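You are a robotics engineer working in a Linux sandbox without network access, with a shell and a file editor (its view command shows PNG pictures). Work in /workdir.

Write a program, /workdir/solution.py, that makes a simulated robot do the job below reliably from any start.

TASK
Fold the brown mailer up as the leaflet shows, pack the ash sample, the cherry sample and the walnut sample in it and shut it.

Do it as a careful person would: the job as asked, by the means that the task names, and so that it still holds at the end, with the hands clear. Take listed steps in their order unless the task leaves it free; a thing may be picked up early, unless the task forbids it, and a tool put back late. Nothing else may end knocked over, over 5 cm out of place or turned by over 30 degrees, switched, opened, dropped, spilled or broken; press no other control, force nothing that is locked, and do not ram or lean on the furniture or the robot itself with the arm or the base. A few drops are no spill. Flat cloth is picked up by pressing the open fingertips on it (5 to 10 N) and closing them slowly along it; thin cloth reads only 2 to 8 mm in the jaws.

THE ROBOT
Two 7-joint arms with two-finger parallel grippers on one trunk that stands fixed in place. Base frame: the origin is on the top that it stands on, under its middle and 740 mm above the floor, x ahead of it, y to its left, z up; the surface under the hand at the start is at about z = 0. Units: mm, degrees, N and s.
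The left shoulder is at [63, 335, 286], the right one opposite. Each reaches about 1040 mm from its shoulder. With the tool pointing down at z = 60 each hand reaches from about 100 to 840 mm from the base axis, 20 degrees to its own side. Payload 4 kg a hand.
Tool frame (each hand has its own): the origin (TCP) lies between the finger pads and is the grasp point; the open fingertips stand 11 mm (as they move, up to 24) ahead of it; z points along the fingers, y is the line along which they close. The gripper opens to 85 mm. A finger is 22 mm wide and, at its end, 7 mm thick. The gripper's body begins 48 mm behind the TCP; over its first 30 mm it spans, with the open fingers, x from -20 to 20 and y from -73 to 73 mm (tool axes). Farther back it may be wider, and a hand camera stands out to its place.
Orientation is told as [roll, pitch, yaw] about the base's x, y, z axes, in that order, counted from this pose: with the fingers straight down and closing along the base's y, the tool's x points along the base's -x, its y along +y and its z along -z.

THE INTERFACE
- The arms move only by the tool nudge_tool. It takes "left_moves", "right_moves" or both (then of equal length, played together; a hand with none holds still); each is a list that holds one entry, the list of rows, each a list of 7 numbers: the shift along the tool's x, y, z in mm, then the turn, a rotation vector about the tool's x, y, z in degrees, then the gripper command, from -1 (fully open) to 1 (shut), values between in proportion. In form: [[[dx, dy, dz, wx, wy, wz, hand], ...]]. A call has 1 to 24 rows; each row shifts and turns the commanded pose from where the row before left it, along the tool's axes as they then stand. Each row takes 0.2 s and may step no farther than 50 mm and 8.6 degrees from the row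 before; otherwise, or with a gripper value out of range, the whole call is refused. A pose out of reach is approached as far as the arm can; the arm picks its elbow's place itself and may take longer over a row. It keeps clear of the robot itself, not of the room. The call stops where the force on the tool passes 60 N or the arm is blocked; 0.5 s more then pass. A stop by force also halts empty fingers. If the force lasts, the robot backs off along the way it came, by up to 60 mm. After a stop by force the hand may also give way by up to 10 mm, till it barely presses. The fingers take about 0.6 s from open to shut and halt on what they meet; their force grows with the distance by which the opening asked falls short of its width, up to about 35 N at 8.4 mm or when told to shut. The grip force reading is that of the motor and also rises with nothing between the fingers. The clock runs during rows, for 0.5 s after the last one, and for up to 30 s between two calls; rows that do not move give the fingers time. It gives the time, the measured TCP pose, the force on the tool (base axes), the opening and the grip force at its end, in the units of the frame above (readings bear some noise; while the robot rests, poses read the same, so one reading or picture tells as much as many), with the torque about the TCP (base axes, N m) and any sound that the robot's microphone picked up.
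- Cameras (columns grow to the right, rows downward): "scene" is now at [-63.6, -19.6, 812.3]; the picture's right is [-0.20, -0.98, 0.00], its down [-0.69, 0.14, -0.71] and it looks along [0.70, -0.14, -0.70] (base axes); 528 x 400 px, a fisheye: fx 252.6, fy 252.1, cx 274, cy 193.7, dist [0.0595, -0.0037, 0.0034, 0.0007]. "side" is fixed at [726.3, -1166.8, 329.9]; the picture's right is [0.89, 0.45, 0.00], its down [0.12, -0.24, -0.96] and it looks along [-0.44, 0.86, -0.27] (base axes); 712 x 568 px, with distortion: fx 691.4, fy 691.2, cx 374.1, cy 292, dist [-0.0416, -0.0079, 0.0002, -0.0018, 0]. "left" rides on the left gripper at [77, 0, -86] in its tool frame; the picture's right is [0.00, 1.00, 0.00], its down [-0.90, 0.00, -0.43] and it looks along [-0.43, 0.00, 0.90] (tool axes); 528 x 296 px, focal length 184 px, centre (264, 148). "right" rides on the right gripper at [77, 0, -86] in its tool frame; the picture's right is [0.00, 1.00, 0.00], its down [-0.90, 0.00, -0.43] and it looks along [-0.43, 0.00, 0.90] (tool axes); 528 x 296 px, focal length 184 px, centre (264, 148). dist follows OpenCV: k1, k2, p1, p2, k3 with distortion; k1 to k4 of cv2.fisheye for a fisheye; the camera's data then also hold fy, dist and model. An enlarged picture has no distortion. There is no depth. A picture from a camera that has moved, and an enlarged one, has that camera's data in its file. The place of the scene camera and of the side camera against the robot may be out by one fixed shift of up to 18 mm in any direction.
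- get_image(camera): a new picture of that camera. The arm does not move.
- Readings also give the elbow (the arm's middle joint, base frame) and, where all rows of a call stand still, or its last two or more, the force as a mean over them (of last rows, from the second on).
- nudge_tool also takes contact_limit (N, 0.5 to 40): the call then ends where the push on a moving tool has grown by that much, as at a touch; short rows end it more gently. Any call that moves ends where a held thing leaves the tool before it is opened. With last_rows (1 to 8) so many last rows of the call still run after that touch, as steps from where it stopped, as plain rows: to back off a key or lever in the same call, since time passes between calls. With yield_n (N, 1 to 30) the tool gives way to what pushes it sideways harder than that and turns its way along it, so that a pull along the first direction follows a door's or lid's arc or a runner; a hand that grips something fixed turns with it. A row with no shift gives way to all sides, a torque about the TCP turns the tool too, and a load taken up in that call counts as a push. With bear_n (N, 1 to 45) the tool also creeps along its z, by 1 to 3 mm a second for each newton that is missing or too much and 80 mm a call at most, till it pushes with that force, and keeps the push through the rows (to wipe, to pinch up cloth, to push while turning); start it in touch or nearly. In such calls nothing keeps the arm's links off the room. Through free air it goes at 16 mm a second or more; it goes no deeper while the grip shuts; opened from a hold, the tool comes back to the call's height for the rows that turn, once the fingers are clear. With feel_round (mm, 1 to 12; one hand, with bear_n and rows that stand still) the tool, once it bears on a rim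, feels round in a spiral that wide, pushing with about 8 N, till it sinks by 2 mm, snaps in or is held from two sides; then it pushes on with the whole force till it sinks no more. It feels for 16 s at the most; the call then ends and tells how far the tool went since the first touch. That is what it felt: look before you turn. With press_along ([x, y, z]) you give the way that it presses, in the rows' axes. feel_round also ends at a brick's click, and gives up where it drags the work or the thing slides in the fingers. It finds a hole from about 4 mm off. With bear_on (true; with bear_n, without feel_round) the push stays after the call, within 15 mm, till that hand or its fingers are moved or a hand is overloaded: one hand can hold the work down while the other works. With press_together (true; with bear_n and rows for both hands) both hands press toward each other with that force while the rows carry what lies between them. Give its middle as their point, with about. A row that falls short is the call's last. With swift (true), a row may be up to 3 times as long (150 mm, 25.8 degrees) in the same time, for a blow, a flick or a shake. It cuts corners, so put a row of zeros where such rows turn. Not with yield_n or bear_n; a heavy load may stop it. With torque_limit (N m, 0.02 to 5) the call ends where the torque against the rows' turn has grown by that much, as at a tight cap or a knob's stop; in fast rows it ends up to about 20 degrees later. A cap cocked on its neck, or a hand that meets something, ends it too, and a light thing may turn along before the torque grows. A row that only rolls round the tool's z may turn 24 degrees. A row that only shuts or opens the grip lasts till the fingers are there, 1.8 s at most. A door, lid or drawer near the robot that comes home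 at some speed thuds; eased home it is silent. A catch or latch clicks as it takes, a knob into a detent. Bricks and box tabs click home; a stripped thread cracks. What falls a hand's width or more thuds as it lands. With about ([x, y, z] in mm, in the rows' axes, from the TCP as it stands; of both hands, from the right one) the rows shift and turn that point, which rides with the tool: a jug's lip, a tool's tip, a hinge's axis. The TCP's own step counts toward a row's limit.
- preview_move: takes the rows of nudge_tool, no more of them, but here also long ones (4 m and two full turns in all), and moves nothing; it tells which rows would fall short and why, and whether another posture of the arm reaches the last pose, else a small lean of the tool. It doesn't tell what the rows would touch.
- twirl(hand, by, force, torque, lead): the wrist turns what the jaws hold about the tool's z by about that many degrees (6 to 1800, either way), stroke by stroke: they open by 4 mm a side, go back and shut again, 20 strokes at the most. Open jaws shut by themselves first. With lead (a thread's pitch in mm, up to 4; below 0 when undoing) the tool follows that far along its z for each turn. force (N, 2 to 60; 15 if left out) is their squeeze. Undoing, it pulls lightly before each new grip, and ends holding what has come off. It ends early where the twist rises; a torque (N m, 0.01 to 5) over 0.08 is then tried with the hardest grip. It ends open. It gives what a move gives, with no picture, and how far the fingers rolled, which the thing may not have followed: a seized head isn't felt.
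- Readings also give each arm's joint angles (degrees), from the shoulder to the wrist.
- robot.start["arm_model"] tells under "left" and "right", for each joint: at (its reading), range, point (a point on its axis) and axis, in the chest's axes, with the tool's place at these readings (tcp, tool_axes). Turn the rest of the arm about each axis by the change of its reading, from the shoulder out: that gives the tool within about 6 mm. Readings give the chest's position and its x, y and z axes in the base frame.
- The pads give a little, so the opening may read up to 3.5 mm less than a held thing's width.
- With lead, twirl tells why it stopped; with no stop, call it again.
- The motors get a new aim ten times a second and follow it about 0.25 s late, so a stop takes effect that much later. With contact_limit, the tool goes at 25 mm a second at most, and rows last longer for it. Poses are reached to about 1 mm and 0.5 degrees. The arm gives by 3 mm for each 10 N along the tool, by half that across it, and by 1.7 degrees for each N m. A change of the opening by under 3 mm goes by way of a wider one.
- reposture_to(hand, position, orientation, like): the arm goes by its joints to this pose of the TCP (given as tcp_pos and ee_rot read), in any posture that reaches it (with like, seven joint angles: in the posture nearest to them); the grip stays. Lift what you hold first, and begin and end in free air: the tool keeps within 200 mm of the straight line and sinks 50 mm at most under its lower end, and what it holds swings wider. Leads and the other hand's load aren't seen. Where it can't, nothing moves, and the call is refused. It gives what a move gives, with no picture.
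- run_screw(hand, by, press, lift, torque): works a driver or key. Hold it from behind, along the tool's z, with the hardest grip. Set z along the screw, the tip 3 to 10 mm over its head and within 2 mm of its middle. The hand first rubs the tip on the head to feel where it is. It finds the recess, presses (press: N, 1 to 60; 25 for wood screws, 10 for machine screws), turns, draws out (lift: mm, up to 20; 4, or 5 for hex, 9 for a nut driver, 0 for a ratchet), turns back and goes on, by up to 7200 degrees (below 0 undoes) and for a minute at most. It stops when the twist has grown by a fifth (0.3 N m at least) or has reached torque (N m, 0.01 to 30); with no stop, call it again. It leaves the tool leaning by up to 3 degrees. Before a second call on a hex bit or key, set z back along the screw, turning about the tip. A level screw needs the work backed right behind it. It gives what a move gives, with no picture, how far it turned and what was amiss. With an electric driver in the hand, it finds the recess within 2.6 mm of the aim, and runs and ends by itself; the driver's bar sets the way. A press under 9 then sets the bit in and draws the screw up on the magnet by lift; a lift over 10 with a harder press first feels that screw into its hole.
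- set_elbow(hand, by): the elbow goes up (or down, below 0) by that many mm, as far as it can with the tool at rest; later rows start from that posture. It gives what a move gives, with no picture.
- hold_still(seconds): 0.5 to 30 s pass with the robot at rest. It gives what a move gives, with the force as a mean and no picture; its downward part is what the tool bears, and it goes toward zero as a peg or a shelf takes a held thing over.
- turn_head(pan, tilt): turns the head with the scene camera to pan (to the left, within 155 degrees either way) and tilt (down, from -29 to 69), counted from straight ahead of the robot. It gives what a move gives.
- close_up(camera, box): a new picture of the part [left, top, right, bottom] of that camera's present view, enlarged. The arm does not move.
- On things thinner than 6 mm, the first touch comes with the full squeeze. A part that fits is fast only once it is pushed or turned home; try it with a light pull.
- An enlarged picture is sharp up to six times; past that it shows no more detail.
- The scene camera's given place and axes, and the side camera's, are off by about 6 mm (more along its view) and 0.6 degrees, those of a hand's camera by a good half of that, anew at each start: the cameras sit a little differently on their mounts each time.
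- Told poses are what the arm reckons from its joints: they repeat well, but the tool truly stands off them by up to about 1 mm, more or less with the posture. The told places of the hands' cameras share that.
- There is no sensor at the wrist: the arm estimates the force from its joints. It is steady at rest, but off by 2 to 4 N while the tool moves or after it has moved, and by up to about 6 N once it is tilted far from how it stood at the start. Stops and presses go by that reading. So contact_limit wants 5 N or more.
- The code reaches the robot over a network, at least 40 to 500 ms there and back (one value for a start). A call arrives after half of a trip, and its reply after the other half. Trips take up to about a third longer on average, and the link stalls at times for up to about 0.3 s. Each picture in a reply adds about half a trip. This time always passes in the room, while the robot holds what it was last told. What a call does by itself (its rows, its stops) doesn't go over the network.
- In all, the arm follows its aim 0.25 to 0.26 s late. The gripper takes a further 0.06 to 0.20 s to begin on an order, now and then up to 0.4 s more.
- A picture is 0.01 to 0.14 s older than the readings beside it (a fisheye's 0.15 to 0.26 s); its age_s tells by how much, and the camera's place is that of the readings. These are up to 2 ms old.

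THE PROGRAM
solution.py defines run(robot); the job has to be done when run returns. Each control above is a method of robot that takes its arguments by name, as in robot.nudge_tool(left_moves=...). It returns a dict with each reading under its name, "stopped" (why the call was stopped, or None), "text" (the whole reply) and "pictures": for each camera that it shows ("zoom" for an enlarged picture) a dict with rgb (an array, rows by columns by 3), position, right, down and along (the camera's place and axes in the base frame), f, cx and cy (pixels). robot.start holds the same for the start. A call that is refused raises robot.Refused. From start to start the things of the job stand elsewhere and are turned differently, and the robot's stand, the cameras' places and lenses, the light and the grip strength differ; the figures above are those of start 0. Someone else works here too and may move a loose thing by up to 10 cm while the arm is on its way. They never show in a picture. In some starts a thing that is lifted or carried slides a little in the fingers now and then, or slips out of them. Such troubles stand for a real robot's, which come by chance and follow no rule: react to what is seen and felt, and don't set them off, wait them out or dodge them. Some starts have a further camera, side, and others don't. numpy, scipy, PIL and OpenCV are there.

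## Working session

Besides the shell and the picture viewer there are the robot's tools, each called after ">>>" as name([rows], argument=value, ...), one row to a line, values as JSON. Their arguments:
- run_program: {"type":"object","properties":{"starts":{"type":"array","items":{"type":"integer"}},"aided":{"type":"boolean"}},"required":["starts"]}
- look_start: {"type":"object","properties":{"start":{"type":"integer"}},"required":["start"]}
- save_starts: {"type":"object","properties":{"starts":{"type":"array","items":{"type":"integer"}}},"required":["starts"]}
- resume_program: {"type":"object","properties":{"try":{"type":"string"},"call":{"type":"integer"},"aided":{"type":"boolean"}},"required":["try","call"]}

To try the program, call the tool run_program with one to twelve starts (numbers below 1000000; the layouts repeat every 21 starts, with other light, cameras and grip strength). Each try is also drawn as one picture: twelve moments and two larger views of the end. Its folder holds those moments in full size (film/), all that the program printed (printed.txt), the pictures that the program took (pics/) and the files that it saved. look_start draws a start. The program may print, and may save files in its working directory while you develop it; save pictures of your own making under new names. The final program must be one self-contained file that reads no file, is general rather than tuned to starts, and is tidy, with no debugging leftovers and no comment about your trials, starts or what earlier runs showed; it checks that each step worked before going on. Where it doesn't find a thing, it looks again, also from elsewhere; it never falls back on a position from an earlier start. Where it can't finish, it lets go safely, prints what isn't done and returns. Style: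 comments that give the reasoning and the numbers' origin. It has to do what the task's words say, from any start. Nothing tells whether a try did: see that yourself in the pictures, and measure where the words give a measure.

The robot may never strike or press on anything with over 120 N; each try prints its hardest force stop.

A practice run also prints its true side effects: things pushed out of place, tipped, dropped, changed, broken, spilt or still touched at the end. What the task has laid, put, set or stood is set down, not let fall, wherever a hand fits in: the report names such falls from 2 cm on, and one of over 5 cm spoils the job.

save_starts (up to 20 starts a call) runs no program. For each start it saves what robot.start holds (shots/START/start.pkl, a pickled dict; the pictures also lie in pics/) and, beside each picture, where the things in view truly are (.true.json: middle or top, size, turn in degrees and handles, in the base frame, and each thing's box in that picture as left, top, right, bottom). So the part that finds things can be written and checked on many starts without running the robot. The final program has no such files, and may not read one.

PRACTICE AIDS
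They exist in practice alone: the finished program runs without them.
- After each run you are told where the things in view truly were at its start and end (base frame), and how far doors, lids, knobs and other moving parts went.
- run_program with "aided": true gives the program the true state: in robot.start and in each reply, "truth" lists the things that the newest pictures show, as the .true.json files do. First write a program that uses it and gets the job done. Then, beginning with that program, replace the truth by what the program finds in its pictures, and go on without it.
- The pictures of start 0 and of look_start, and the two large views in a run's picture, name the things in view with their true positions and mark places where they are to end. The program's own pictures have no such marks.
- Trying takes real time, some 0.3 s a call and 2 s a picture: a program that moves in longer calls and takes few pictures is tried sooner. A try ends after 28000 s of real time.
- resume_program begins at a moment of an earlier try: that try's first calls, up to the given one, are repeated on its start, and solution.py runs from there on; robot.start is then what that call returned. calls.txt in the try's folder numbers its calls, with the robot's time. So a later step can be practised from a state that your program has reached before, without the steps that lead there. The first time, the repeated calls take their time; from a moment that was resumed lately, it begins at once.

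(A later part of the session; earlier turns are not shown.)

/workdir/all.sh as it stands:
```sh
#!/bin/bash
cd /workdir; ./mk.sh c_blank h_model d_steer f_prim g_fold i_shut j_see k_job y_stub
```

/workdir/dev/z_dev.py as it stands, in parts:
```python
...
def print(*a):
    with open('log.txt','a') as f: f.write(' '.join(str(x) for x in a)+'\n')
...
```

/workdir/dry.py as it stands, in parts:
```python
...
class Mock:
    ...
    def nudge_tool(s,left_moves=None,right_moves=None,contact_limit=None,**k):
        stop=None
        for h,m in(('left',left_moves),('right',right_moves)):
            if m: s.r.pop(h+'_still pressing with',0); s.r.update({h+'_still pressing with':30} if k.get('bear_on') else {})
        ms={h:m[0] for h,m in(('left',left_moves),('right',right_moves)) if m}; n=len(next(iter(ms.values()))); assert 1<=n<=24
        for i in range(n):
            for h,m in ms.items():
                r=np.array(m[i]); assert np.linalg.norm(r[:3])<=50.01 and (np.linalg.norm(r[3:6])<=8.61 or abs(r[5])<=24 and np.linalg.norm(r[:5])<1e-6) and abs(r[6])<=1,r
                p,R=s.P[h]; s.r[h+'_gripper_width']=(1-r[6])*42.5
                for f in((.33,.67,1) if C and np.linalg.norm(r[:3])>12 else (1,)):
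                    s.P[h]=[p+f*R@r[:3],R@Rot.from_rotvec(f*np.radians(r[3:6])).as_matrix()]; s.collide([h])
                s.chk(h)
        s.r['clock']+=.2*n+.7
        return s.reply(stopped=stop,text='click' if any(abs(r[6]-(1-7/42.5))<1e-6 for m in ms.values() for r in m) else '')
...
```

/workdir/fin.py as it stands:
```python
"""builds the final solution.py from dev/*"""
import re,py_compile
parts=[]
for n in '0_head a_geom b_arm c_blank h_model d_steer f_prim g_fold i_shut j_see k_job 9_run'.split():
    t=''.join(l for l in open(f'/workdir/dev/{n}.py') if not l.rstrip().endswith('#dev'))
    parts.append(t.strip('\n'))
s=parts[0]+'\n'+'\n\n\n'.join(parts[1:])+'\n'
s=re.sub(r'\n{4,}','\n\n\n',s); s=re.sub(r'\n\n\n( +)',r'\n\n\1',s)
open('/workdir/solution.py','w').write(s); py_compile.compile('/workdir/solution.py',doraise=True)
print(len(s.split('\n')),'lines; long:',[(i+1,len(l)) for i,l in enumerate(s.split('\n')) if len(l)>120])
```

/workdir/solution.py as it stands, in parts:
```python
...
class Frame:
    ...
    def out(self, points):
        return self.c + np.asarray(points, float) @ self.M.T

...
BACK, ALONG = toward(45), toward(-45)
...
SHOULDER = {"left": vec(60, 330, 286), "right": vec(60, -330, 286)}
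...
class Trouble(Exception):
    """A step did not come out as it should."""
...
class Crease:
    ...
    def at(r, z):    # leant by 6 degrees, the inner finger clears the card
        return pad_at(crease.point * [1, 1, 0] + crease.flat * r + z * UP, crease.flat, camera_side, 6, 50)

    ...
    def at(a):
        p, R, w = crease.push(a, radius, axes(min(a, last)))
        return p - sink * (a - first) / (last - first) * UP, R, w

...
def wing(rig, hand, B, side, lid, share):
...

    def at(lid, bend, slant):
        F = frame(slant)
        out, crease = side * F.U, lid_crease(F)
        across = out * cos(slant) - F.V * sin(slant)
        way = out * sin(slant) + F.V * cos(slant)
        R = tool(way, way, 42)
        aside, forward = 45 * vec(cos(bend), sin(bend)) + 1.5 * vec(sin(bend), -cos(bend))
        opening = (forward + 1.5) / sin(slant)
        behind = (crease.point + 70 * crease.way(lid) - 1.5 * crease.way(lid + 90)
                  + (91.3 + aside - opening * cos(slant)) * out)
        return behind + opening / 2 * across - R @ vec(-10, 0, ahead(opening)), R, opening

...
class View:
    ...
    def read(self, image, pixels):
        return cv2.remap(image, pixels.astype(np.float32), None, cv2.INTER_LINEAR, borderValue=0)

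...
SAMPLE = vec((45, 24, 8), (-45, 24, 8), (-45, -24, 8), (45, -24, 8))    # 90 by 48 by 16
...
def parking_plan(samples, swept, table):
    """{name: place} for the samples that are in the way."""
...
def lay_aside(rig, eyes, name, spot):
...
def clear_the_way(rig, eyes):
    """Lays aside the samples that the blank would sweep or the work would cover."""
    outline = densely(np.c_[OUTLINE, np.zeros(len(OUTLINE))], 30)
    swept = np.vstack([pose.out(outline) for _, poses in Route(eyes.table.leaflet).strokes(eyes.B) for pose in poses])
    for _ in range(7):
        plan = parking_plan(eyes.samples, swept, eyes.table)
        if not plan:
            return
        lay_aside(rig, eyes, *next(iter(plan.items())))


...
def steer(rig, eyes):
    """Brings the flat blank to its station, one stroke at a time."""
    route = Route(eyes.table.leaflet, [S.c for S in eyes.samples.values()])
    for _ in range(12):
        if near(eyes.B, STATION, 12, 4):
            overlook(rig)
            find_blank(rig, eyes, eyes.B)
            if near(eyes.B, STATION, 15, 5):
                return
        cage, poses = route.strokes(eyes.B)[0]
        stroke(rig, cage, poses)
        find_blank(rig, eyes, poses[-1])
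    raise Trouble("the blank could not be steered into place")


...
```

```bash
cd /workdir && sed -n '916p;1524p' solution.py; sed -n 80,120p dry.py; cat dev/y_stub.py; cat dev/z_dev.py | head -80; cat mk.sh
```

```text
    roll = [(90, bend, slant) for bend, slant in ((65, 45), (78, 50), (90, 55), (105, 62), (120, 70), (137, 79), (153, 88))]
             and np.linalg.norm((S.c - SHOULDER["right"])[:2]) < 680 and (S.out(SAMPLE) @ BACK).min() > table.front + 17]
    def reposture_to(s,hand,position,orientation,like=None):
        s.P[hand]=[np.array(position),Rot.from_euler('xyz',orientation,degrees=True).as_matrix()@G['FINGERS_DOWN']]; s.chk(hand,like); s.r['clock']+=5; return s.reply()
    def get_image(s,camera): return s.reply(pictures={camera:copy.deepcopy(s.start['pictures'][camera])},truth=list(s.tr.values()))
    def close_up(s,camera,box): return s.reply(pictures={'zoom':copy.deepcopy(s.start['pictures'][camera])},truth=list(s.tr.values()))
    def hold_still(s,seconds): return s.reply()
    def set_elbow(s,hand,by):
        p,R=s.P[hand]; E=coll.fk(hand,s.q[hand])[2][1]; sw=min(range(-120,121,2),key=lambda a:np.linalg.norm(G['arm_points'](hand,p,R,a)[1]-E)); z=E[2]+by
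        while abs(sw)>1 and by>0 and G['arm_points'](hand,p,R,sw)[1][2]<z:
            sw-=2*np.sign(sw); q=min((G['joints'](hand,p,R,sw,f) for f in(0,1)),key=lambda q:abs(q-s.q[hand]).max())
            if G['spare'](q)<0 or abs(q-s.q[hand]).max()>60: break
            s.q[hand]=q
        return s.reply()
    def turn_head(s,pan,tilt): return s.reply()
os.chdir(tempfile.mkdtemp()); m=Mock(int(sys.argv[1]),len(sys.argv)>2); G['run'](m)
if os.path.exists('log.txt'):
    t=open('log.txt').read(); print(t if os.environ.get('V') else t[t.index('Traceback'):] if 'Traceback' in t else t[-600:] if 'File "' in t else 'ok')
print('calls',m.n,'clock',round(m.r['clock']),'elbow s max',round(getattr(m,'emax',0)))
if m.worst: print('WORST (joint+20, wall-30)','; '.join('%s %.0f #%d'%(' '.join(k),*v) for k,v in m.worst.items()))

if m.low:
    P=np.vstack(m.low); S,T=P@G['BACK'],P@G['ALONG']
    print([(a,round(T[(S>=a)&(S<a+30)].max())) for a in range(-270,240,30) if ((S>=a)&(S<a+30)).any()])


import pickle, os, time, sys
NAMES={'front':'front wall','back':'back wall','lid':'lid','tuck':'tuck flap'}
for _sd,_n in((1,'right'),(-1,'left')):
    for _a,_b in(('front ear','front ear'),('back ear','back ear'),('wing','lid wing'),('outer','outer wall'),('top','wall top'),('inner','inner wall')): NAMES[_a,_sd]=_n+' '+_b
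def short(k): return k[:3] if isinstance(k,str) else '-+'[k[1]>0]+''.join(w[:2] for w in k[0].split())
def caller():
    f=sys._getframe(2); n=[]
    while f and len(n)<2:
        if f.f_code.co_name not in('look','fold','<lambda>','find_blank'): n.append(f.f_code.co_name)
        f=f.f_back
    return n[0]
class Spy(Eyes):
    k=0
    def dump(s,tag,**more):
        b=s.rig; s.k+=1
        pickle.dump(dict(pics=b.kept[:],truth=dict(b.truth),B=s.B and (s.B.c,s.B.yaw),angles=dict(s.angles),fixes=dict(s.fixes),table=vars(s.table),**more),open(f'v{s.k:03d}_{tag}.pkl','wb')); b.kept.clear()
    def tell(s,tag,B,changed=()):
        b=s.rig; t=b.truth.get('brown mailer'); o=f"{tag} #{b.ncall} t{b.now['clock']:.0f} q{s.report[0]:.2f}/{s.report[1]}"
        if B is None: return print(o,'LOST')
        o+=f' at {B.c@BACK:.0f} {B.c@ALONG:.0f} {B.yaw:.1f} '+' '.join(f'{short(k)}={s.angles[k]:.0f}' for k in changed)
        if t:
            T=Frame(t['centre'],t['yaw']); d=T.local(B.c); o+=f' | err {d[0]:.1f} {d[1]:.1f} {wrap(B.yaw-T.yaw):.1f} '
            o+=' '.join(f"{short(k)}:{b.truth['brown mailer '+n]['now']:.0f}" for k,n in NAMES.items() if 'brown mailer '+n in b.truth and 'brown mailer '+n in b.fresh and (k in changed or abs(b.truth['brown mailer '+n]['now']-s.angles.get(k,0))>4.5))
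        b.B=B; print(o)
    def blank(s,guess=None):
        B=super().blank(guess); s.tell(caller(),B); s.dump('blank',guess=guess and (guess.c,guess.yaw)); return B
    def mailer(s,guess=None,changed=None):
        g=guess or s.B; before=dict(s.angles); B=super().mailer(guess,changed); s.tell(caller(),B,changed or ()); s.dump('mailer',guess=(g.c,g.yaw),changed=changed,before=before); return B
    def sample(s,n,reach):
        was=s.samples[n]; S=super().sample(n,reach); t=s.rig.truth.get(n+' sample')
        print('   sample',n,f'#{s.rig.ncall}',S and f'{S.c@BACK:.0f} {S.c@ALONG:.0f} {S.yaw:.0f} off {np.linalg.norm(S.c-was.c):.0f}',(S and t and 'err %.1f'%np.linalg.norm(S.c[:2]-t['centre'][:2])) or ''); s.dump('sample_'+n,was=was.c,reach=reach); return S
    def contents(s):
        c=super().contents(); print('   contents',{n:s.B.local(S.c)[:2].round().tolist()+[round((S.yaw-s.B.yaw)%180)] for n,S in c.items()},[s.B.local(s.rig.truth[n+' sample']['centre']).round().tolist() for n in c if n+' sample' in s.rig.truth]); s.dump('contents'); return c
class Stub(Eyes):
    inside={}
    def true(s,n): t=s.rig.robot.tr[n]; return Frame(t['centre'],t['yaw'])
    def view(s,*a): return []
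    def blank(s,guess=None): return s.mailer(guess or s.true('brown mailer'))
    def mailer(s,guess=None,changed=None):
        s.B=guess or s.B; s.rig.expect(box=s.B); s.angles={**s.angles,**(changed or {})}; s.rig.say(caller(),q=True); return s.B
    def seek(s,n): s.samples[n]=s.true(n+' sample'); return s.samples[n]
    def sample(s,n,reach): print('sample',n,round(s.samples[n].c@BACK),round(s.samples[n].c@ALONG)); return s.samples[n]
    def contents(s): return {n:Frame(s.B(u,5),s.B.yaw+90) for n,u in zip(WOODS,(54,-54,0))}
def main(b):
    b.look=lambda *a,**k:None
    if type(b.robot).__name__=='Mock':
        globals()['survey_table']=lambda v:Table(225,float(os.environ.get('END',955)))
        b.width=lambda h:48 if h=='right' and (b.carrying or sys._getframe(1).f_code.co_name=='grasp') else 9.3 if sys._getframe(1).f_code.co_name=='shift' else Rig.width(b,h)
        b.force=lambda h:vec(0,0,(37-b.aim[h][0][2])*(1.3 if h=='left' else 3))
        return do(b,Stub(b))
    e=Spy(b); do(b,e); print('table',vars(e.table),'fixes',{k:v.round(1).tolist() for k,v in e.fixes.items()})
import os, traceback, builtins
from PIL import Image
def variant():
    for k in range(100):
        try: os.close(os.open(f'/tmp/var_{RUNID}_{k}',os.O_CREAT|os.O_EXCL)); return k
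        except FileExistsError: pass
def print(*a):
    with open('log.txt','a') as f: f.write(' '.join(str(x) for x in a)+'\n')
def dproject(cam,P):
    d=np.asarray(P,float)-np.array(cam['position'])
    x=d@np.array(cam['right']); y=d@np.array(cam['down']); z=d@np.array(cam['along'])
    a,b=x/z,y/z
    if cam.get('model')=='fisheye':
        r=np.hypot(x,y)+1e-9; th=np.arctan2(r,z); k=cam['dist']
        td=th*(1+k[0]*th**2+k[1]*th**4+k[2]*th**6+k[3]*th**8)
        a,b=x/r*td,y/r*td
    return cam['cx']+cam['f']*a,cam['cy']+cam.get('fy',cam['f'])*b
class Dev(Rig):
    def __init__(s,robot):
        s.truth={}; s.n=0; s.cams={}; s.B=None; s.ncall=0
        super().__init__(robot); s.note(robot.start)
    def note(s,r):
        if r.get('truth'): s.fresh=[t['name'] for t in r['truth']]
        for t in (r.get('truth') or []): s.truth[t['name']]=t
    def call(s,control,**a):
        r=super().call(control,**a); s.note(r); s.ncall+=1
        if r.get('stopped') or 'out of reach' in r['text']: print('   STOP #%d'%s.ncall,control,r.get('stopped'),r['text'][max(0,r['text'].find('out of reach')-80):][:200].replace('\n',' ') if 'out of reach' in r['text'] else '')
        for l in r['text'].split('\n'):
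            if any(w in l.lower() for w in('click','thud','sound','crack','hear')): print('   SOUND',l[:150])
        return r
    kept=[]
    def press(s,hand,*a):
        super().press(hand,*a); s.say('press jolts %d'%s.jolts,[hand])
    def keep(s,camera,p):
        if type(s.robot).__name__!='Mock': s.kept.append(dict(camera=camera,pic={k:v for k,v in p.items() if k!='rgb'},png=cv2.imencode('.png',p['rgb'])[1].tobytes(),now={k:v for k,v in s.now.items() if k not in('pictures','truth')}))
    def say(s,tag,hands=HANDS,q=False):
        f=lambda v:' '.join(f'{x:.1f}' for x in v)
        B=s.B or Frame((0,0),0)
        print(tag,f"#{s.ncall} t{s.now['clock']:.0f}",' | '.join(f"{h[0]} {f(B.local(s.pose(h)[0]))} F {f(s.force(h)@B.M)} w{s.width(h):.1f}"+(f" q{np.round(s.now[h+'_joint angles']).astype(int).tolist()}" if q else '') for h in hands))
    def save(s,c,tag):
        s.n+=1
        im=c['rgb'].copy(); cv2.putText(im,tag,(4,16),0,.55,(255,255,0),2)
        Image.fromarray(im).save(f's{s.n:02d}_{tag}.png')
        import pickle; pickle.dump(dict(cam={k:v for k,v in c.items() if k!='rgb'},poses={h:(*s.pose(h),s.width(h)) for h in HANDS},truth=dict(s.truth)),open(f's{s.n:02d}_{tag}.pkl','wb'))
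    def pic(s,cam,tag=None):
        c=s.call('get_image',camera=cam)['pictures'][cam]
        if tag: s.save(c,tag)
        return c
    def look(s,tag,at=(0,0,60),half=260,cam='side'):
        if cam not in s.cams: s.cams[cam]=s.robot.start.get('pictures',{}).get(cam) or s.pic(cam)
        c=s.cams[cam]; P=s.B(*at)
        u,v=dproject(c,P); k=c['f']*half/np.linalg.norm(P-c['position'])
        H,W=c['rgb'].shape[:2]
        box=[int(max(0,u-k)),int(max(0,v-k*H/W)),int(min(W,u+k)),int(min(H,v+k*H/W))]
        z=s.call('close_up',camera=cam,box=box)['pictures']['zoom']
        s.save(z,tag); s.angles(tag)
    def angles(s,tag=''):
        if 'brown mailer' not in s.truth: return
        ab=lambda n:''.join(w[0].upper() if w in('left','right') else w[:3] for w in n.split()[2:] if w not in('wall','flap'))
        m=s.truth['brown mailer']; d=s.B.local(vec(*m['centre']))
        print('  >',tag,' '.join(f"{ab(n)}={t['now']:.{int(getattr(s,'fine',0) and any(k in n for k in('top','inner','outer')))}f}"+('' if n in s.fresh else '?') for n,t in s.truth.items() if 'now' in t and abs(t['now'])>1.5),f"| box {d[0]:.0f} {d[1]:.0f} {d[2]:.0f} yaw {wrap(m['yaw']-s.B.yaw):.0f} tilt {m['tilt']}")
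    def expect(s,skip=(),**a):
        if 'box' in a:
            s.B=a['box']
            if type(s.robot).__name__=='Mock': s.robot.setbox(a['box'])
        elif type(s.robot).__name__=='Mock': s.robot.expect(skip,a)
    def truebox(s,expect=None):
        if expect is not None:
            s.B=expect
            if type(s.robot).__name__=='Mock': s.robot.setbox(expect)
            s.look('box')
        t=s.truth['brown mailer']; s.B=Frame(t['centre'],t['yaw']); return s.B
def run(robot):
    try: main(Dev(robot))
    except Exception: print(traceback.format_exc()[-900:])
np.set_printoptions(precision=1,suppress=True)
#!/bin/bash
# usage: mk.sh name ... (dev files, without .py) ; a_geom b_arm z_dev are always included
cd /workdir; (echo "RUNID=$(date +%s)"; cat dev/a_geom.py dev/b_arm.py; for f in "$@"; do cat dev/$f.py; done; cat dev/z_dev.py) > solution.py; python3 -m py_compile solution.py
```

```bash
cd /workdir && cat > /tmp/t3.py <<'EOF'
def sub(f,a,b):
    p=f'/workdir/dev/{f}.py'; s=open(p).read()
    assert s.count(a)==1,(f,s.count(a),a)
    open(p,'w').write(s.replace(a,b))
sub('i_shut','''    roll = [(90, bend, slant) for bend, slant in ((65, 45), (78, 50), (90, 55), (105, 62), (120, 70), (137, 79), (153, 88))]
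''','''    roll = [(90, 65, 45), (90, 78, 50), (90, 90, 55), (90, 105, 62), (90, 120, 70), (90, 137, 79), (90, 153, 88)]
''')
sub('i_shut','''    def at(lid, bend, slant):
''','''    def at(lid, bend, slant):    # slant: of the fingers' closing line against the lid's plane
''')
sub('k_job','''             and np.linalg.norm((S.c - SHOULDER["right"])[:2]) < 680 and (S.out(SAMPLE) @ BACK).min() > table.front + 17]
''','''             and np.linalg.norm((S.c - SHOULDER["right"])[:2]) < 680    # in reach of an upright hand
             and (S.out(SAMPLE) @ BACK).min() > table.front + 17]
''')
sub('k_job','''    for _ in range(7):
        plan = parking_plan(eyes.samples, swept, eyes.table)
        if not plan:
            return
        lay_aside(rig, eyes, *next(iter(plan.items())))
''','''    for _ in range(12):
        plan = parking_plan(eyes.samples, swept, eyes.table)
        if not plan:
            return
        lay_aside(rig, eyes, *next(iter(plan.items())))
    raise Trouble("the samples could not be laid aside")
''')
EOF
python3 /tmp/t3.py
# compare the commanded motion before/after the tidy
cat > /tmp/hashdry.py <<'EOF'
import re,sys,hashlib,json
src=open('/workdir/dry.py').read()
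src=src.replace("        stop=None\n","        stop=None; H.update(repr([np.round(x,3).tolist() if x else 0 for x in(left_moves,right_moves)]).replace('-0.0,','0.0,').encode())\n",1)
import hashlib; H=hashlib.md5()
exec(src); print(H.hexdigest())
EOF
./all.sh && python3 /tmp/hashdry.py 17 | tail -3
mv dev dev_new && cp -r dev_bak_0700 dev && ./all.sh && python3 /tmp/hashdry.py 17 | tail -3; rm -r dev; mv dev_new dev; python3 fin.py
python3 - <<'EOF'
# unused names, per function
import ast
t=ast.parse(open('/workdir/solution.py').read())
loads={n.id for n in ast.walk(t) if isinstance(n,ast.Name) and isinstance(n.ctx,ast.Load)}|{n.attr for n in ast.walk(t) if isinstance(n,ast.Attribute) and isinstance(n.ctx,ast.Load)}
for n in t.body:
    if isinstance(n,(ast.FunctionDef,ast.ClassDef)) and n.name not in loads: print('unused def',n.name)
    if isinstance(n,ast.Assign):
        for x in ast.walk(n.targets[0]):
            if isinstance(x,ast.Name) and x.id not in loads: print('unused global',x.id)
    if isinstance(n,(ast.Import,ast.ImportFrom)):
        for a in n.names:
            if (a.asname or a.name) not in loads: print('unused import',a.name)
for f in ast.walk(t):
    if isinstance(f,ast.FunctionDef):
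        if f.name not in loads and not f.name.startswith('__'): print('unused func',f.name)
        L={n.id for n in ast.walk(f) if isinstance(n,ast.Name) and isinstance(n.ctx,ast.Load)}
        S={n.id for n in ast.walk(f) if isinstance(n,ast.Name) and isinstance(n.ctx,ast.Store)}|{a.arg for a in f.args.args}
        if S-L-{'_','self'}: print(f.name,S-L-{'_','self'})
    if isinstance(f,ast.Attribute) and isinstance(f.ctx,ast.Store) and f.attr not in loads: print('attr',f.attr)
EOF
```

```text
ok
calls 275 clock 558 elbow s max 328
ea6399bc7ee48e3c1caf67210787ce08
ok
calls 275 clock 558 elbow s max 328
ea6399bc7ee48e3c1caf67210787ce08
1818 lines; long: []
unused def run
unused func run
```

>>> run_program(starts=[20,21,23,24,30,31,37,38,40,41,22,25], aided=false)

```text
start 20: the program ran to its end; ended at 824 s after 473 calls; force stops 0; side effects: none; picture: runs/062_start20/film.png
truly, at the start (base frame, mm): brown mailer middle [247.0, -407.0, 2.0], turned -49.0 degrees; ash sample middle [482.0, -709.0, 8.0], turned -24.0 degrees; brown mailer inside top [250.0, -404.0, 3.0], turned -49.0 degrees; cherry sample middle [565.0, -641.0, 8.0], turned -63.0 degrees; walnut sample middle [566.0, -511.0, 8.0], turned -53.0 degrees; leaflet middle [583.0, -113.0, 133.0], turned -45.0 degrees; brown mailer right back ear middle [402.0, -441.0, 2.0], turned to 0.0 degrees (shut 90.0, open 0.0); brown mailer right wall top middle [362.0, -539.0, 2.0], turned to 0.0 degrees (shut 90.0, open 0.0); brown mailer right outer wall middle [338.0, -511.0, 2.0], turned to 0.0 degrees (shut 90.0, open 0.0); brown mailer right inner wall middle [387.0, -567.0, 2.0], turned to 0.0 degrees (shut 90.0, open 0.0); brown mailer right lid wing middle [469.0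, -370.0, 2.0], turned to 0.0 degrees (shut 90.0, open 0.0); brown mailer back wall middle [320.0, -343.0, 2.0], turned to -0.0 degrees (shut 90.0, open 0.0); brown mailer right front ear middle [259.0, -565.0, 2.0], turned to -0.0 degrees (shut 90.0, open 0.0); brown mailer lid middle [391.0, -282.0, 2.0], turned to -0.0 degrees (shut 90.0, open 0.0); brown mailer tuck flap middle [459.0, -222.0, 2.0], turned to -0.0 degrees (shut 90.0, open 0.0); brown mailer front wall middle [175.0, -469.0, 2.0], turned to 0.0 degrees (shut 90.0, open 0.0)
truly, at the end (base frame, mm): brown mailer middle [462.0, -426.0, 2.0], turned 89.0 degrees; ash sample middle [457.0, -373.0, 11.0], turned 0.0 degrees; brown mailer inside top [458.0, -426.0, 3.0], turned 89.0 degrees; cherry sample middle [457.0, -479.0, 11.0], turned -1.0 degrees; walnut sample middle [458.0, -426.0, 11.0], turned 0.0 degrees; brown mailer right wall top middle [463.0, -326.0, 71.0], turned to 88.2 degrees (shut 90.0, open 0.0); brown mailer lid middle [455.0, -426.0, 69.0], turned to 95.5 degrees (shut 90.0, open 0.0); brown mailer right outer wall middle [463.0, -322.0, 36.0], turned to 89.6 degrees (shut 90.0, open 0.0); leaflet middle [583.0, -113.0, 133.0], turned -45.0 degrees; brown mailer right front ear middle [500.0, -326.0, 37.0], turned to 89.5 degrees (shut 90.0, open 0.0); brown mailer right lid wing middle [456.0, -334.0, 44.0], turned to 89.9 degrees (shut 90.0, open 0.0); brown mailer right inner wall middle [463.0, -330.0, 37.0], turned to 91.2 degrees (shut 90.0, open 0.0); brown mailer right back ear middle [427.0, -325.0, 37.0], turned to 89.5 degrees (shut 90.0, open 0.0); brown mailer left wall top middle [460.0, -526.0, 71.0], turned to 82.7 degrees (shut 90.0, open 0.0); brown mailer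 tuck flap middle [518.0, -427.0, 37.0], turned to 83.3 degrees (shut 90.0, open 0.0); brown mailer front wall middle [526.0, -427.0, 36.0], turned to 84.7 degrees (shut 90.0, open 0.0)
truly, parts that move: brown mailer right back ear turns from 90 (shut) to 0 (open) degrees: 0 at the start, -50.9 to 152.6 on the way, 89.5 at the end; brown mailer right wall top turns from 90 (shut) to 0 (open) degrees: 0 at the start, -0.1 to 91.7 on the way, 88.2 at the end; brown mailer right outer wall turns from 90 (shut) to 0 (open) degrees: 0 at the start, 0 to 90.6 on the way, 89.6 at the end; brown mailer right inner wall turns from 90 (shut) to 0 (open) degrees: 0 at the start, -0.1 to 129.3 on the way, 91.2 at the end; brown mailer right lid wing turns from 90 (shut) to 0 (open) degrees: 0 at the start, -0.5 to 151.6 on the way, 89.9 at the end; brown mailer back wall turns from 90 (shut) to 0 (open) degrees: -0 at the start, -0 to 152.8 on the way, 85.5 at the end; brown mailer right front ear turns from 90 (shut) to 0 (open) degrees: -0 at the start, -19 to 153.1 on the way, 89.5 at the end; brown mailer lid turns from 90 (shut) to 0 (open) degrees: -0 at the start, -75.3 to 95.5 on the way, 95.5 at the end
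The mailer is folded, packed and shut.

start 21: the program ran to its end; ended at 989 s after 517 calls; force stops 0; side effects: none; picture: runs/062_start21/film.png
truly, at the start (base frame, mm): brown mailer middle [239.0, -404.0, 2.0], turned -21.0 degrees; ash sample middle [667.0, -482.0, 8.0], turned 148.0 degrees; brown mailer inside top [241.0, -400.0, 3.0], turned -21.0 degrees; cherry sample middle [419.0, -668.0, 8.0], turned 150.0 degrees; walnut sample middle [563.0, -633.0, 8.0], turned -171.0 degrees; leaflet middle [559.0, -108.0, 133.0], turned -45.0 degrees; brown mailer right inner wall middle [439.0, -480.0, 2.0], turned to 0.0 degrees (shut 90.0, open 0.0); brown mailer right front ear middle [325.0, -538.0, 2.0], turned to -0.0 degrees (shut 90.0, open 0.0); brown mailer right wall top middle [404.0, -466.0, 2.0], turned to 0.0 degrees (shut 90.0, open 0.0); brown mailer right outer wall middle [368.0, -453.0, 2.0], turned to 0.0 degrees (shut 90.0, open 0.0); brown mailer tuck flap middle [339.0, -141.0, 2.0], turned to -0.0 degrees (shut 90.0, open 0.0); brown mailer right back ear middle [392.0, -361.0, 2.0], turned to 0.0 degrees (shut 90.0, open 0.0); brown mailer front wall middle [205.0, -493.0, 2.0], turned to 0.0 degrees (shut 90.0, open 0.0); brown mailer right lid wing middle [417.0, -267.0, 2.0], turned to 0.0 degrees (shut 90.0, open 0.0); brown mailer lid middle [307.0, -226.0, 2.0], turned to -0.0 degrees (shut 90.0, open 0.0); brown mailer back wall middle [274.0, -314.0, 2.0], turned to -0.0 degrees (shut 90.0, open 0.0)
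truly, at the end (base frame, mm): brown mailer middle [462.0, -421.0, 2.0], turned 89.0 degrees; ash sample middle [457.0, -359.0, 11.0], turned 179.0 degrees; brown mailer inside top [458.0, -421.0, 3.0], turned 89.0 degrees; cherry sample middle [454.0, -482.0, 11.0], turned 180.0 degrees; walnut sample middle [460.0, -421.0, 11.0], turned 178.0 degrees; brown mailer right wall top middle [464.0, -321.0, 71.0], turned to 88.7 degrees (shut 90.0, open 0.0); leaflet middle [559.0, -108.0, 133.0], turned -45.0 degrees; brown mailer lid middle [454.0, -421.0, 71.0], turned to 94.9 degrees (shut 90.0, open 0.0); brown mailer right outer wall middle [464.0, -318.0, 36.0], turned to 89.6 degrees (shut 90.0, open 0.0); brown mailer right front ear middle [501.0, -322.0, 37.0], turned to 89.5 degrees (shut 90.0, open 0.0); brown mailer right lid wing middle [457.0, -330.0, 45.0], turned to 91.8 degrees (shut 90.0, open 0.0); brown mailer right inner wall middle [464.0, -325.0, 37.0], turned to 90.7 degrees (shut 90.0, open 0.0); brown mailer right back ear middle [427.0, -320.0, 37.0], turned to 89.5 degrees (shut 90.0, open 0.0); brown mailer left wall top middle [459.0, -522.0, 71.0], turned to 83.0 degrees (shut 90.0, open 0.0); brown mailer tuck flap middle [517.0, -423.0, 40.0], turned to 83.6 degrees (shut 90.0, open 0.0); brown mailer front wall middle [526.0, -423.0, 36.0], turned to 84.7 degrees (shut 90.0, open 0.0)
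truly, parts that move: brown mailer right inner wall turns from 90 (shut) to 0 (open) degrees: 0 at the start, -0.1 to 128.6 on the way, 90.7 at the end; brown mailer right front ear turns from 90 (shut) to 0 (open) degrees: -0 at the start, -19.8 to 153.2 on the way, 89.5 at the end; brown mailer right wall top turns from 90 (shut) to 0 (open) degrees: 0 at the start, -0.1 to 91.8 on the way, 88.7 at the end; brown mailer right outer wall turns from 90 (shut) to 0 (open) degrees: 0 at the start, 0 to 90.6 on the way, 89.6 at the end; brown mailer tuck flap turns from 90 (shut) to 0 (open) degrees: -0 at the start, -0 to 101.6 on the way, 83.6 at the end; brown mailer right back ear turns from 90 (shut) to 0 (open) degrees: 0 at the start, -55.3 to 154.2 on the way, 89.5 at the end; brown mailer front wall turns from 90 (shut) to 0 (open) degrees: 0 at the start, 0 to 143.6 on the way, 84.7 at the end; brown mailer right lid wing turns from 90 (shut) to 0 (open) degrees: 0 at the start, -0.4 to 154.6 on the way, 91.8 at the end
The mailer is folded, packed and shut.

start 23: the program ran to its end; ended at 1079 s after 589 calls; force stops 0; side effects: none; picture: runs/062_start23/film.png
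truly, at the start (base frame, mm): brown mailer middle [192.0, -204.0, 2.0], turned -111.0 degrees; ash sample middle [377.0, -560.0, 8.0], turned 95.0 degrees; brown mailer inside top [196.0, -205.0, 3.0], turned -111.0 degrees; cherry sample middle [274.0, -473.0, 8.0], turned 91.0 degrees; walnut sample middle [543.0, -425.0, 8.0], turned 22.0 degrees; leaflet middle [495.0, -13.0, 133.0], turned -44.0 degrees; brown mailer left back ear middle [325.0, -117.0, 2.0], turned to 0.0 degrees (shut 90.0, open 0.0); brown mailer left inner wall middle [267.0, -4.0, 2.0], turned to 0.0 degrees (shut 90.0, open 0.0); brown mailer left wall top middle [254.0, -39.0, 2.0], turned to 0.0 degrees (shut 90.0, open 0.0); brown mailer left lid wing middle [412.0, -160.0, 2.0], turned to 0.0 degrees (shut 90.0, open 0.0); brown mailer left outer wall middle [240.0, -75.0, 2.0], turned to 0.0 degrees (shut 90.0, open 0.0); brown mailer right lid wing middle [330.0, -381.0, 2.0], turned to 0.0 degrees (shut 90.0, open 0.0); brown mailer back wall middle [282.0, -237.0, 2.0], turned to -0.0 degrees (shut 90.0, open 0.0); brown mailer left front ear middle [148.0, -51.0, 2.0], turned to -0.0 degrees (shut 90.0, open 0.0); brown mailer tuck flap middle [455.0, -302.0, 2.0], turned to -0.0 degrees (shut 90.0, open 0.0); brown mailer lid middle [370.0, -270.0, 2.0], turned to -0.0 degrees (shut 90.0, open 0.0)
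truly, at the end (base frame, mm): brown mailer middle [461.0, -426.0, 2.0], turned 89.0 degrees; ash sample middle [455.0, -366.0, 11.0], turned 180.0 degrees; brown mailer inside top [457.0, -425.0, 3.0], turned 89.0 degrees; cherry sample middle [454.0, -486.0, 11.0], turned 179.0 degrees; walnut sample middle [455.0, -426.0, 11.0], turned -1.0 degrees; brown mailer right wall top middle [462.0, -325.0, 71.0], turned to 88.4 degrees (shut 90.0, open 0.0); brown mailer lid middle [454.0, -425.0, 69.0], turned to 96.2 degrees (shut 90.0, open 0.0); brown mailer right outer wall middle [463.0, -322.0, 36.0], turned to 89.6 degrees (shut 90.0, open 0.0); brown mailer right front ear middle [500.0, -326.0, 37.0], turned to 89.5 degrees (shut 90.0, open 0.0); brown mailer right inner wall middle [462.0, -329.0, 37.0], turned to 91.0 degrees (shut 90.0, open 0.0); brown mailer right lid wing middle [455.0, -334.0, 43.0], turned to 90.9 degrees (shut 90.0, open 0.0); brown mailer right back ear middle [426.0, -325.0, 37.0], turned to 89.5 degrees (shut 90.0, open 0.0); brown mailer left wall top middle [459.0, -526.0, 71.0], turned to 84.6 degrees (shut 90.0, open 0.0); brown mailer tuck flap middle [517.0, -426.0, 36.0], turned to 82.7 degrees (shut 90.0, open 0.0); brown mailer front wall middle [526.0, -427.0, 36.0], turned to 84.7 degrees (shut 90.0, open 0.0); brown mailer left lid wing middle [452.0, -517.0, 43.0], turned to 90.1 degrees (shut 90.0, open 0.0)
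truly, parts that move: brown mailer left back ear turns from 90 (shut) to 0 (open) degrees: 0 at the start, -59.7 to 150.8 on the way, 89.5 at the end; brown mailer left inner wall turns from 90 (shut) to 0 (open) degrees: 0 at the start, 0 to 126.1 on the way, 94.7 at the end; brown mailer left wall top turns from 90 (shut) to 0 (open) degrees: 0 at the start, -0.4 to 91.4 on the way, 84.6 at the end; brown mailer left lid wing turns from 90 (shut) to 0 (open) degrees: 0 at the start, -0.1 to 152.3 on the way, 90.1 at the end; brown mailer left outer wall turns from 90 (shut) to 0 (open) degrees: 0 at the start, 0 to 90.8 on the way, 89.6 at the end; brown mailer right lid wing turns from 90 (shut) to 0 (open) degrees: 0 at the start, -0.6 to 152.9 on the way, 90.9 at the end; brown mailer back wall turns from 90 (shut) to 0 (open) degrees: -0 at the start, -0 to 155.4 on the way, 85.5 at the end; brown mailer left front ear turns from 90 (shut) to 0 (open) degrees: -0 at the start, -13.3 to 152.1 on the way, 89.5 at the end
The mailer is folded, packed and shut.

start 24: the program ran to its end; ended at 964 s after 486 calls; force stops 0; side effects: none; picture: runs/062_start24/film.png
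truly, at the start (base frame, mm): brown mailer middle [316.0, -347.0, 2.0], turned 12.0 degrees; ash sample middle [402.0, -606.0, 8.0], turned 107.0 degrees; brown mailer inside top [315.0, -343.0, 3.0], turned 12.0 degrees; cherry sample middle [571.0, -634.0, 8.0], turned 70.0 degrees; walnut sample middle [623.0, -475.0, 8.0], turned 19.0 degrees; leaflet middle [549.0, -62.0, 133.0], turned -44.0 degrees; brown mailer right front ear middle [460.0, -412.0, 2.0], turned to -0.0 degrees (shut 90.0, open 0.0); brown mailer front wall middle [336.0, -440.0, 2.0], turned to 0.0 degrees (shut 90.0, open 0.0); brown mailer right outer wall middle [450.0, -318.0, 2.0], turned to 0.0 degrees (shut 90.0, open 0.0); brown mailer right wall top middle [487.0, -309.0, 2.0], turned to 0.0 degrees (shut 90.0, open 0.0); brown mailer right inner wall middle [524.0, -302.0, 2.0], turned to 0.0 degrees (shut 90.0, open 0.0); brown mailer right lid wing middle [390.0, -135.0, 2.0], turned to 0.0 degrees (shut 90.0, open 0.0); brown mailer left front ear middle [211.0, -466.0, 2.0], turned to -0.0 degrees (shut 90.0, open 0.0); brown mailer right back ear middle [420.0, -227.0, 2.0], turned to 0.0 degrees (shut 90.0, open 0.0); brown mailer left outer wall middle [181.0, -376.0, 2.0], turned to 0.0 degrees (shut 90.0, open 0.0); brown mailer tuck flap middle [256.0, -72.0, 2.0], turned to -0.0 degrees (shut 90.0, open 0.0)
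truly, at the end (base frame, mm): brown mailer middle [461.0, -425.0, 2.0], turned 89.0 degrees; ash sample middle [455.0, -370.0, 11.0], turned 179.0 degrees; brown mailer inside top [457.0, -425.0, 3.0], turned 89.0 degrees; cherry sample middle [454.0, -482.0, 11.0], turned 179.0 degrees; walnut sample middle [460.0, -426.0, 11.0], turned -1.0 degrees; brown mailer right wall top middle [462.0, -325.0, 71.0], turned to 87.2 degrees (shut 90.0, open 0.0); brown mailer lid middle [454.0, -425.0, 68.0], turned to 96.3 degrees (shut 90.0, open 0.0); brown mailer right outer wall middle [462.0, -322.0, 36.0], turned to 89.6 degrees (shut 90.0, open 0.0); brown mailer right front ear middle [499.0, -325.0, 37.0], turned to 89.5 degrees (shut 90.0, open 0.0); brown mailer right inner wall middle [462.0, -329.0, 37.0], turned to 92.2 degrees (shut 90.0, open 0.0); brown mailer right lid wing middle [454.0, -334.0, 43.0], turned to 92.2 degrees (shut 90.0, open 0.0); brown mailer right back ear middle [425.0, -324.0, 37.0], turned to 89.5 degrees (shut 90.0, open 0.0); brown mailer left wall top middle [459.0, -525.0, 71.0], turned to 85.4 degrees (shut 90.0, open 0.0); brown mailer tuck flap middle [516.0, -426.0, 35.0], turned to 82.6 degrees (shut 90.0, open 0.0); brown mailer front wall middle [525.0, -426.0, 36.0], turned to 84.7 degrees (shut 90.0, open 0.0); leaflet middle [549.0, -62.0, 133.0], turned -44.0 degrees
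truly, parts that move: brown mailer right front ear turns from 90 (shut) to 0 (open) degrees: -0 at the start, -25.5 to 151.7 on the way, 89.5 at the end; brown mailer front wall turns from 90 (shut) to 0 (open) degrees: 0 at the start, 0 to 145.7 on the way, 84.7 at the end; brown mailer right outer wall turns from 90 (shut) to 0 (open) degrees: 0 at the start, -0.1 to 90.6 on the way, 89.6 at the end; brown mailer right wall top turns from 90 (shut) to 0 (open) degrees: 0 at the start, -0.1 to 91.6 on the way, 87.2 at the end; brown mailer right inner wall turns from 90 (shut) to 0 (open) degrees: 0 at the start, -0.1 to 132 on the way, 92.2 at the end; brown mailer right lid wing turns from 90 (shut) to 0 (open) degrees: 0 at the start, -0.1 to 155.2 on the way, 92.2 at the end; brown mailer left front ear turns from 90 (shut) to 0 (open) degrees: -0 at the start, -25.5 to 152.5 on the way, 89.5 at the end; brown mailer right back ear turns from 90 (shut) to 0 (open) degrees: 0 at the start, -47.2 to 153.3 on the way, 89.5 at the end
The mailer is folded, packed and shut.

start 30: the program ran to its end; ended at 795 s after 492 calls; force stops 0; side effects: none; picture: runs/062_start30/film.png
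truly, at the start (base frame, mm): brown mailer middle [238.0, -400.0, 2.0], turned -55.0 degrees; ash sample middle [484.0, -556.0, 8.0], turned -66.0 degrees; brown mailer inside top [241.0, -398.0, 3.0], turned -55.0 degrees; cherry sample middle [575.0, -677.0, 8.0], turned -133.0 degrees; walnut sample middle [588.0, -494.0, 8.0], turned 49.0 degrees; leaflet middle [560.0, -78.0, 133.0], turned -45.0 degrees; brown mailer right inner wall middle [359.0, -576.0, 2.0], turned to 0.0 degrees (shut 90.0, open 0.0); brown mailer right back ear middle [388.0, -451.0, 2.0], turned to 0.0 degrees (shut 90.0, open 0.0); brown mailer right wall top middle [338.0, -545.0, 2.0], turned to 0.0 degrees (shut 90.0, open 0.0); brown mailer right lid wing middle [462.0, -389.0, 2.0], turned to 0.0 degrees (shut 90.0, open 0.0); brown mailer left lid wing middle [328.0, -195.0, 2.0], turned to 0.0 degrees (shut 90.0, open 0.0); brown mailer right outer wall middle [316.0, -514.0, 2.0], turned to 0.0 degrees (shut 90.0, open 0.0); brown mailer tuck flap middle [469.0, -240.0, 2.0], turned to -0.0 degrees (shut 90.0, open 0.0); brown mailer left back ear middle [243.0, -241.0, 2.0], turned to 0.0 degrees (shut 90.0, open 0.0); brown mailer lid middle [395.0, -292.0, 2.0], turned to -0.0 degrees (shut 90.0, open 0.0); brown mailer right front ear middle [232.0, -559.0, 2.0], turned to -0.0 degrees (shut 90.0, open 0.0)
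truly, at the end (base frame, mm): brown mailer middle [460.0, -423.0, 2.0], turned 89.0 degrees; ash sample middle [456.0, -361.0, 11.0], turned -1.0 degrees; brown mailer inside top [456.0, -423.0, 3.0], turned 89.0 degrees; cherry sample middle [455.0, -484.0, 11.0], turned 179.0 degrees; walnut sample middle [454.0, -422.0, 11.0], turned 0.0 degrees; brown mailer right wall top middle [461.0, -323.0, 71.0], turned to 82.7 degrees (shut 90.0, open 0.0); brown mailer lid middle [451.0, -423.0, 69.0], turned to 96.4 degrees (shut 90.0, open 0.0); brown mailer right outer wall middle [462.0, -319.0, 36.0], turned to 89.6 degrees (shut 90.0, open 0.0); brown mailer right front ear middle [499.0, -324.0, 37.0], turned to 89.5 degrees (shut 90.0, open 0.0); brown mailer right inner wall middle [461.0, -327.0, 37.0], turned to 96.7 degrees (shut 90.0, open 0.0); brown mailer right lid wing middle [453.0, -332.0, 43.0], turned to 92.0 degrees (shut 90.0, open 0.0); brown mailer right back ear middle [424.0, -322.0, 37.0], turned to 89.5 degrees (shut 90.0, open 0.0); brown mailer left wall top middle [458.0, -523.0, 71.0], turned to 85.5 degrees (shut 90.0, open 0.0); leaflet middle [560.0, -78.0, 133.0], turned -45.0 degrees; brown mailer tuck flap middle [515.0, -424.0, 37.0], turned to 82.3 degrees (shut 90.0, open 0.0); brown mailer front wall middle [524.0, -424.0, 36.0], turned to 84.6 degrees (shut 90.0, open 0.0)
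truly, parts that move: brown mailer right inner wall turns from 90 (shut) to 0 (open) degrees: 0 at the start, -0.1 to 128.6 on the way, 96.7 at the end; brown mailer right back ear turns from 90 (shut) to 0 (open) degrees: 0 at the start, -56.4 to 153.6 on the way, 89.5 at the end; brown mailer right wall top turns from 90 (shut) to 0 (open) degrees: 0 at the start, -0.1 to 91.3 on the way, 82.7 at the end; brown mailer right lid wing turns from 90 (shut) to 0 (open) degrees: 0 at the start, -0.6 to 154.9 on the way, 92 at the end; brown mailer left lid wing turns from 90 (shut) to 0 (open) degrees: 0 at the start, -0.1 to 152.4 on the way, 90.3 at the end; brown mailer right outer wall turns from 90 (shut) to 0 (open) degrees: 0 at the start, 0 to 90.6 on the way, 89.6 at the end; brown mailer tuck flap turns from 90 (shut) to 0 (open) degrees: -0 at the start, -0 to 101.7 on the way, 82.3 at the end; brown mailer left back ear turns from 90 (shut) to 0 (open) degrees: 0 at the start, -56.4 to 150.9 on the way, 89.5 at the end
The mailer is folded, packed and shut.

start 31: the program ran to its end; ended at 1036 s after 497 calls; force stops 0; side effects: none; picture: runs/062_start31/film.png
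truly, at the start (base frame, mm): brown mailer middle [309.0, -399.0, 2.0], turned 30.0 degrees; ash sample middle [409.0, -641.0, 8.0], turned 80.0 degrees; brown mailer inside top [307.0, -396.0, 3.0], turned 30.0 degrees; cherry sample middle [602.0, -518.0, 8.0], turned 71.0 degrees; walnut sample middle [487.0, -564.0, 8.0], turned 112.0 degrees; brown mailer front wall middle [356.0, -483.0, 2.0], turned to 0.0 degrees (shut 90.0, open 0.0); leaflet middle [579.0, -107.0, 133.0], turned -49.0 degrees; brown mailer right front ear middle [466.0, -419.0, 2.0], turned to -0.0 degrees (shut 90.0, open 0.0); brown mailer right lid wing middle [317.0, -175.0, 2.0], turned to 0.0 degrees (shut 90.0, open 0.0); brown mailer right outer wall middle [429.0, -331.0, 2.0], turned to 0.0 degrees (shut 90.0, open 0.0); brown mailer left front ear middle [244.0, -545.0, 2.0], turned to -0.0 degrees (shut 90.0, open 0.0); brown mailer right wall top middle [462.0, -313.0, 2.0], turned to 0.0 degrees (shut 90.0, open 0.0); brown mailer right inner wall middle [494.0, -294.0, 2.0], turned to 0.0 degrees (shut 90.0, open 0.0); brown mailer left outer wall middle [189.0, -468.0, 2.0], turned to -0.0 degrees (shut 90.0, open 0.0); brown mailer right back ear middle [373.0, -254.0, 2.0], turned to 0.0 degrees (shut 90.0, open 0.0); brown mailer tuck flap middle [170.0, -155.0, 2.0], turned to -0.0 degrees (shut 90.0, open 0.0)
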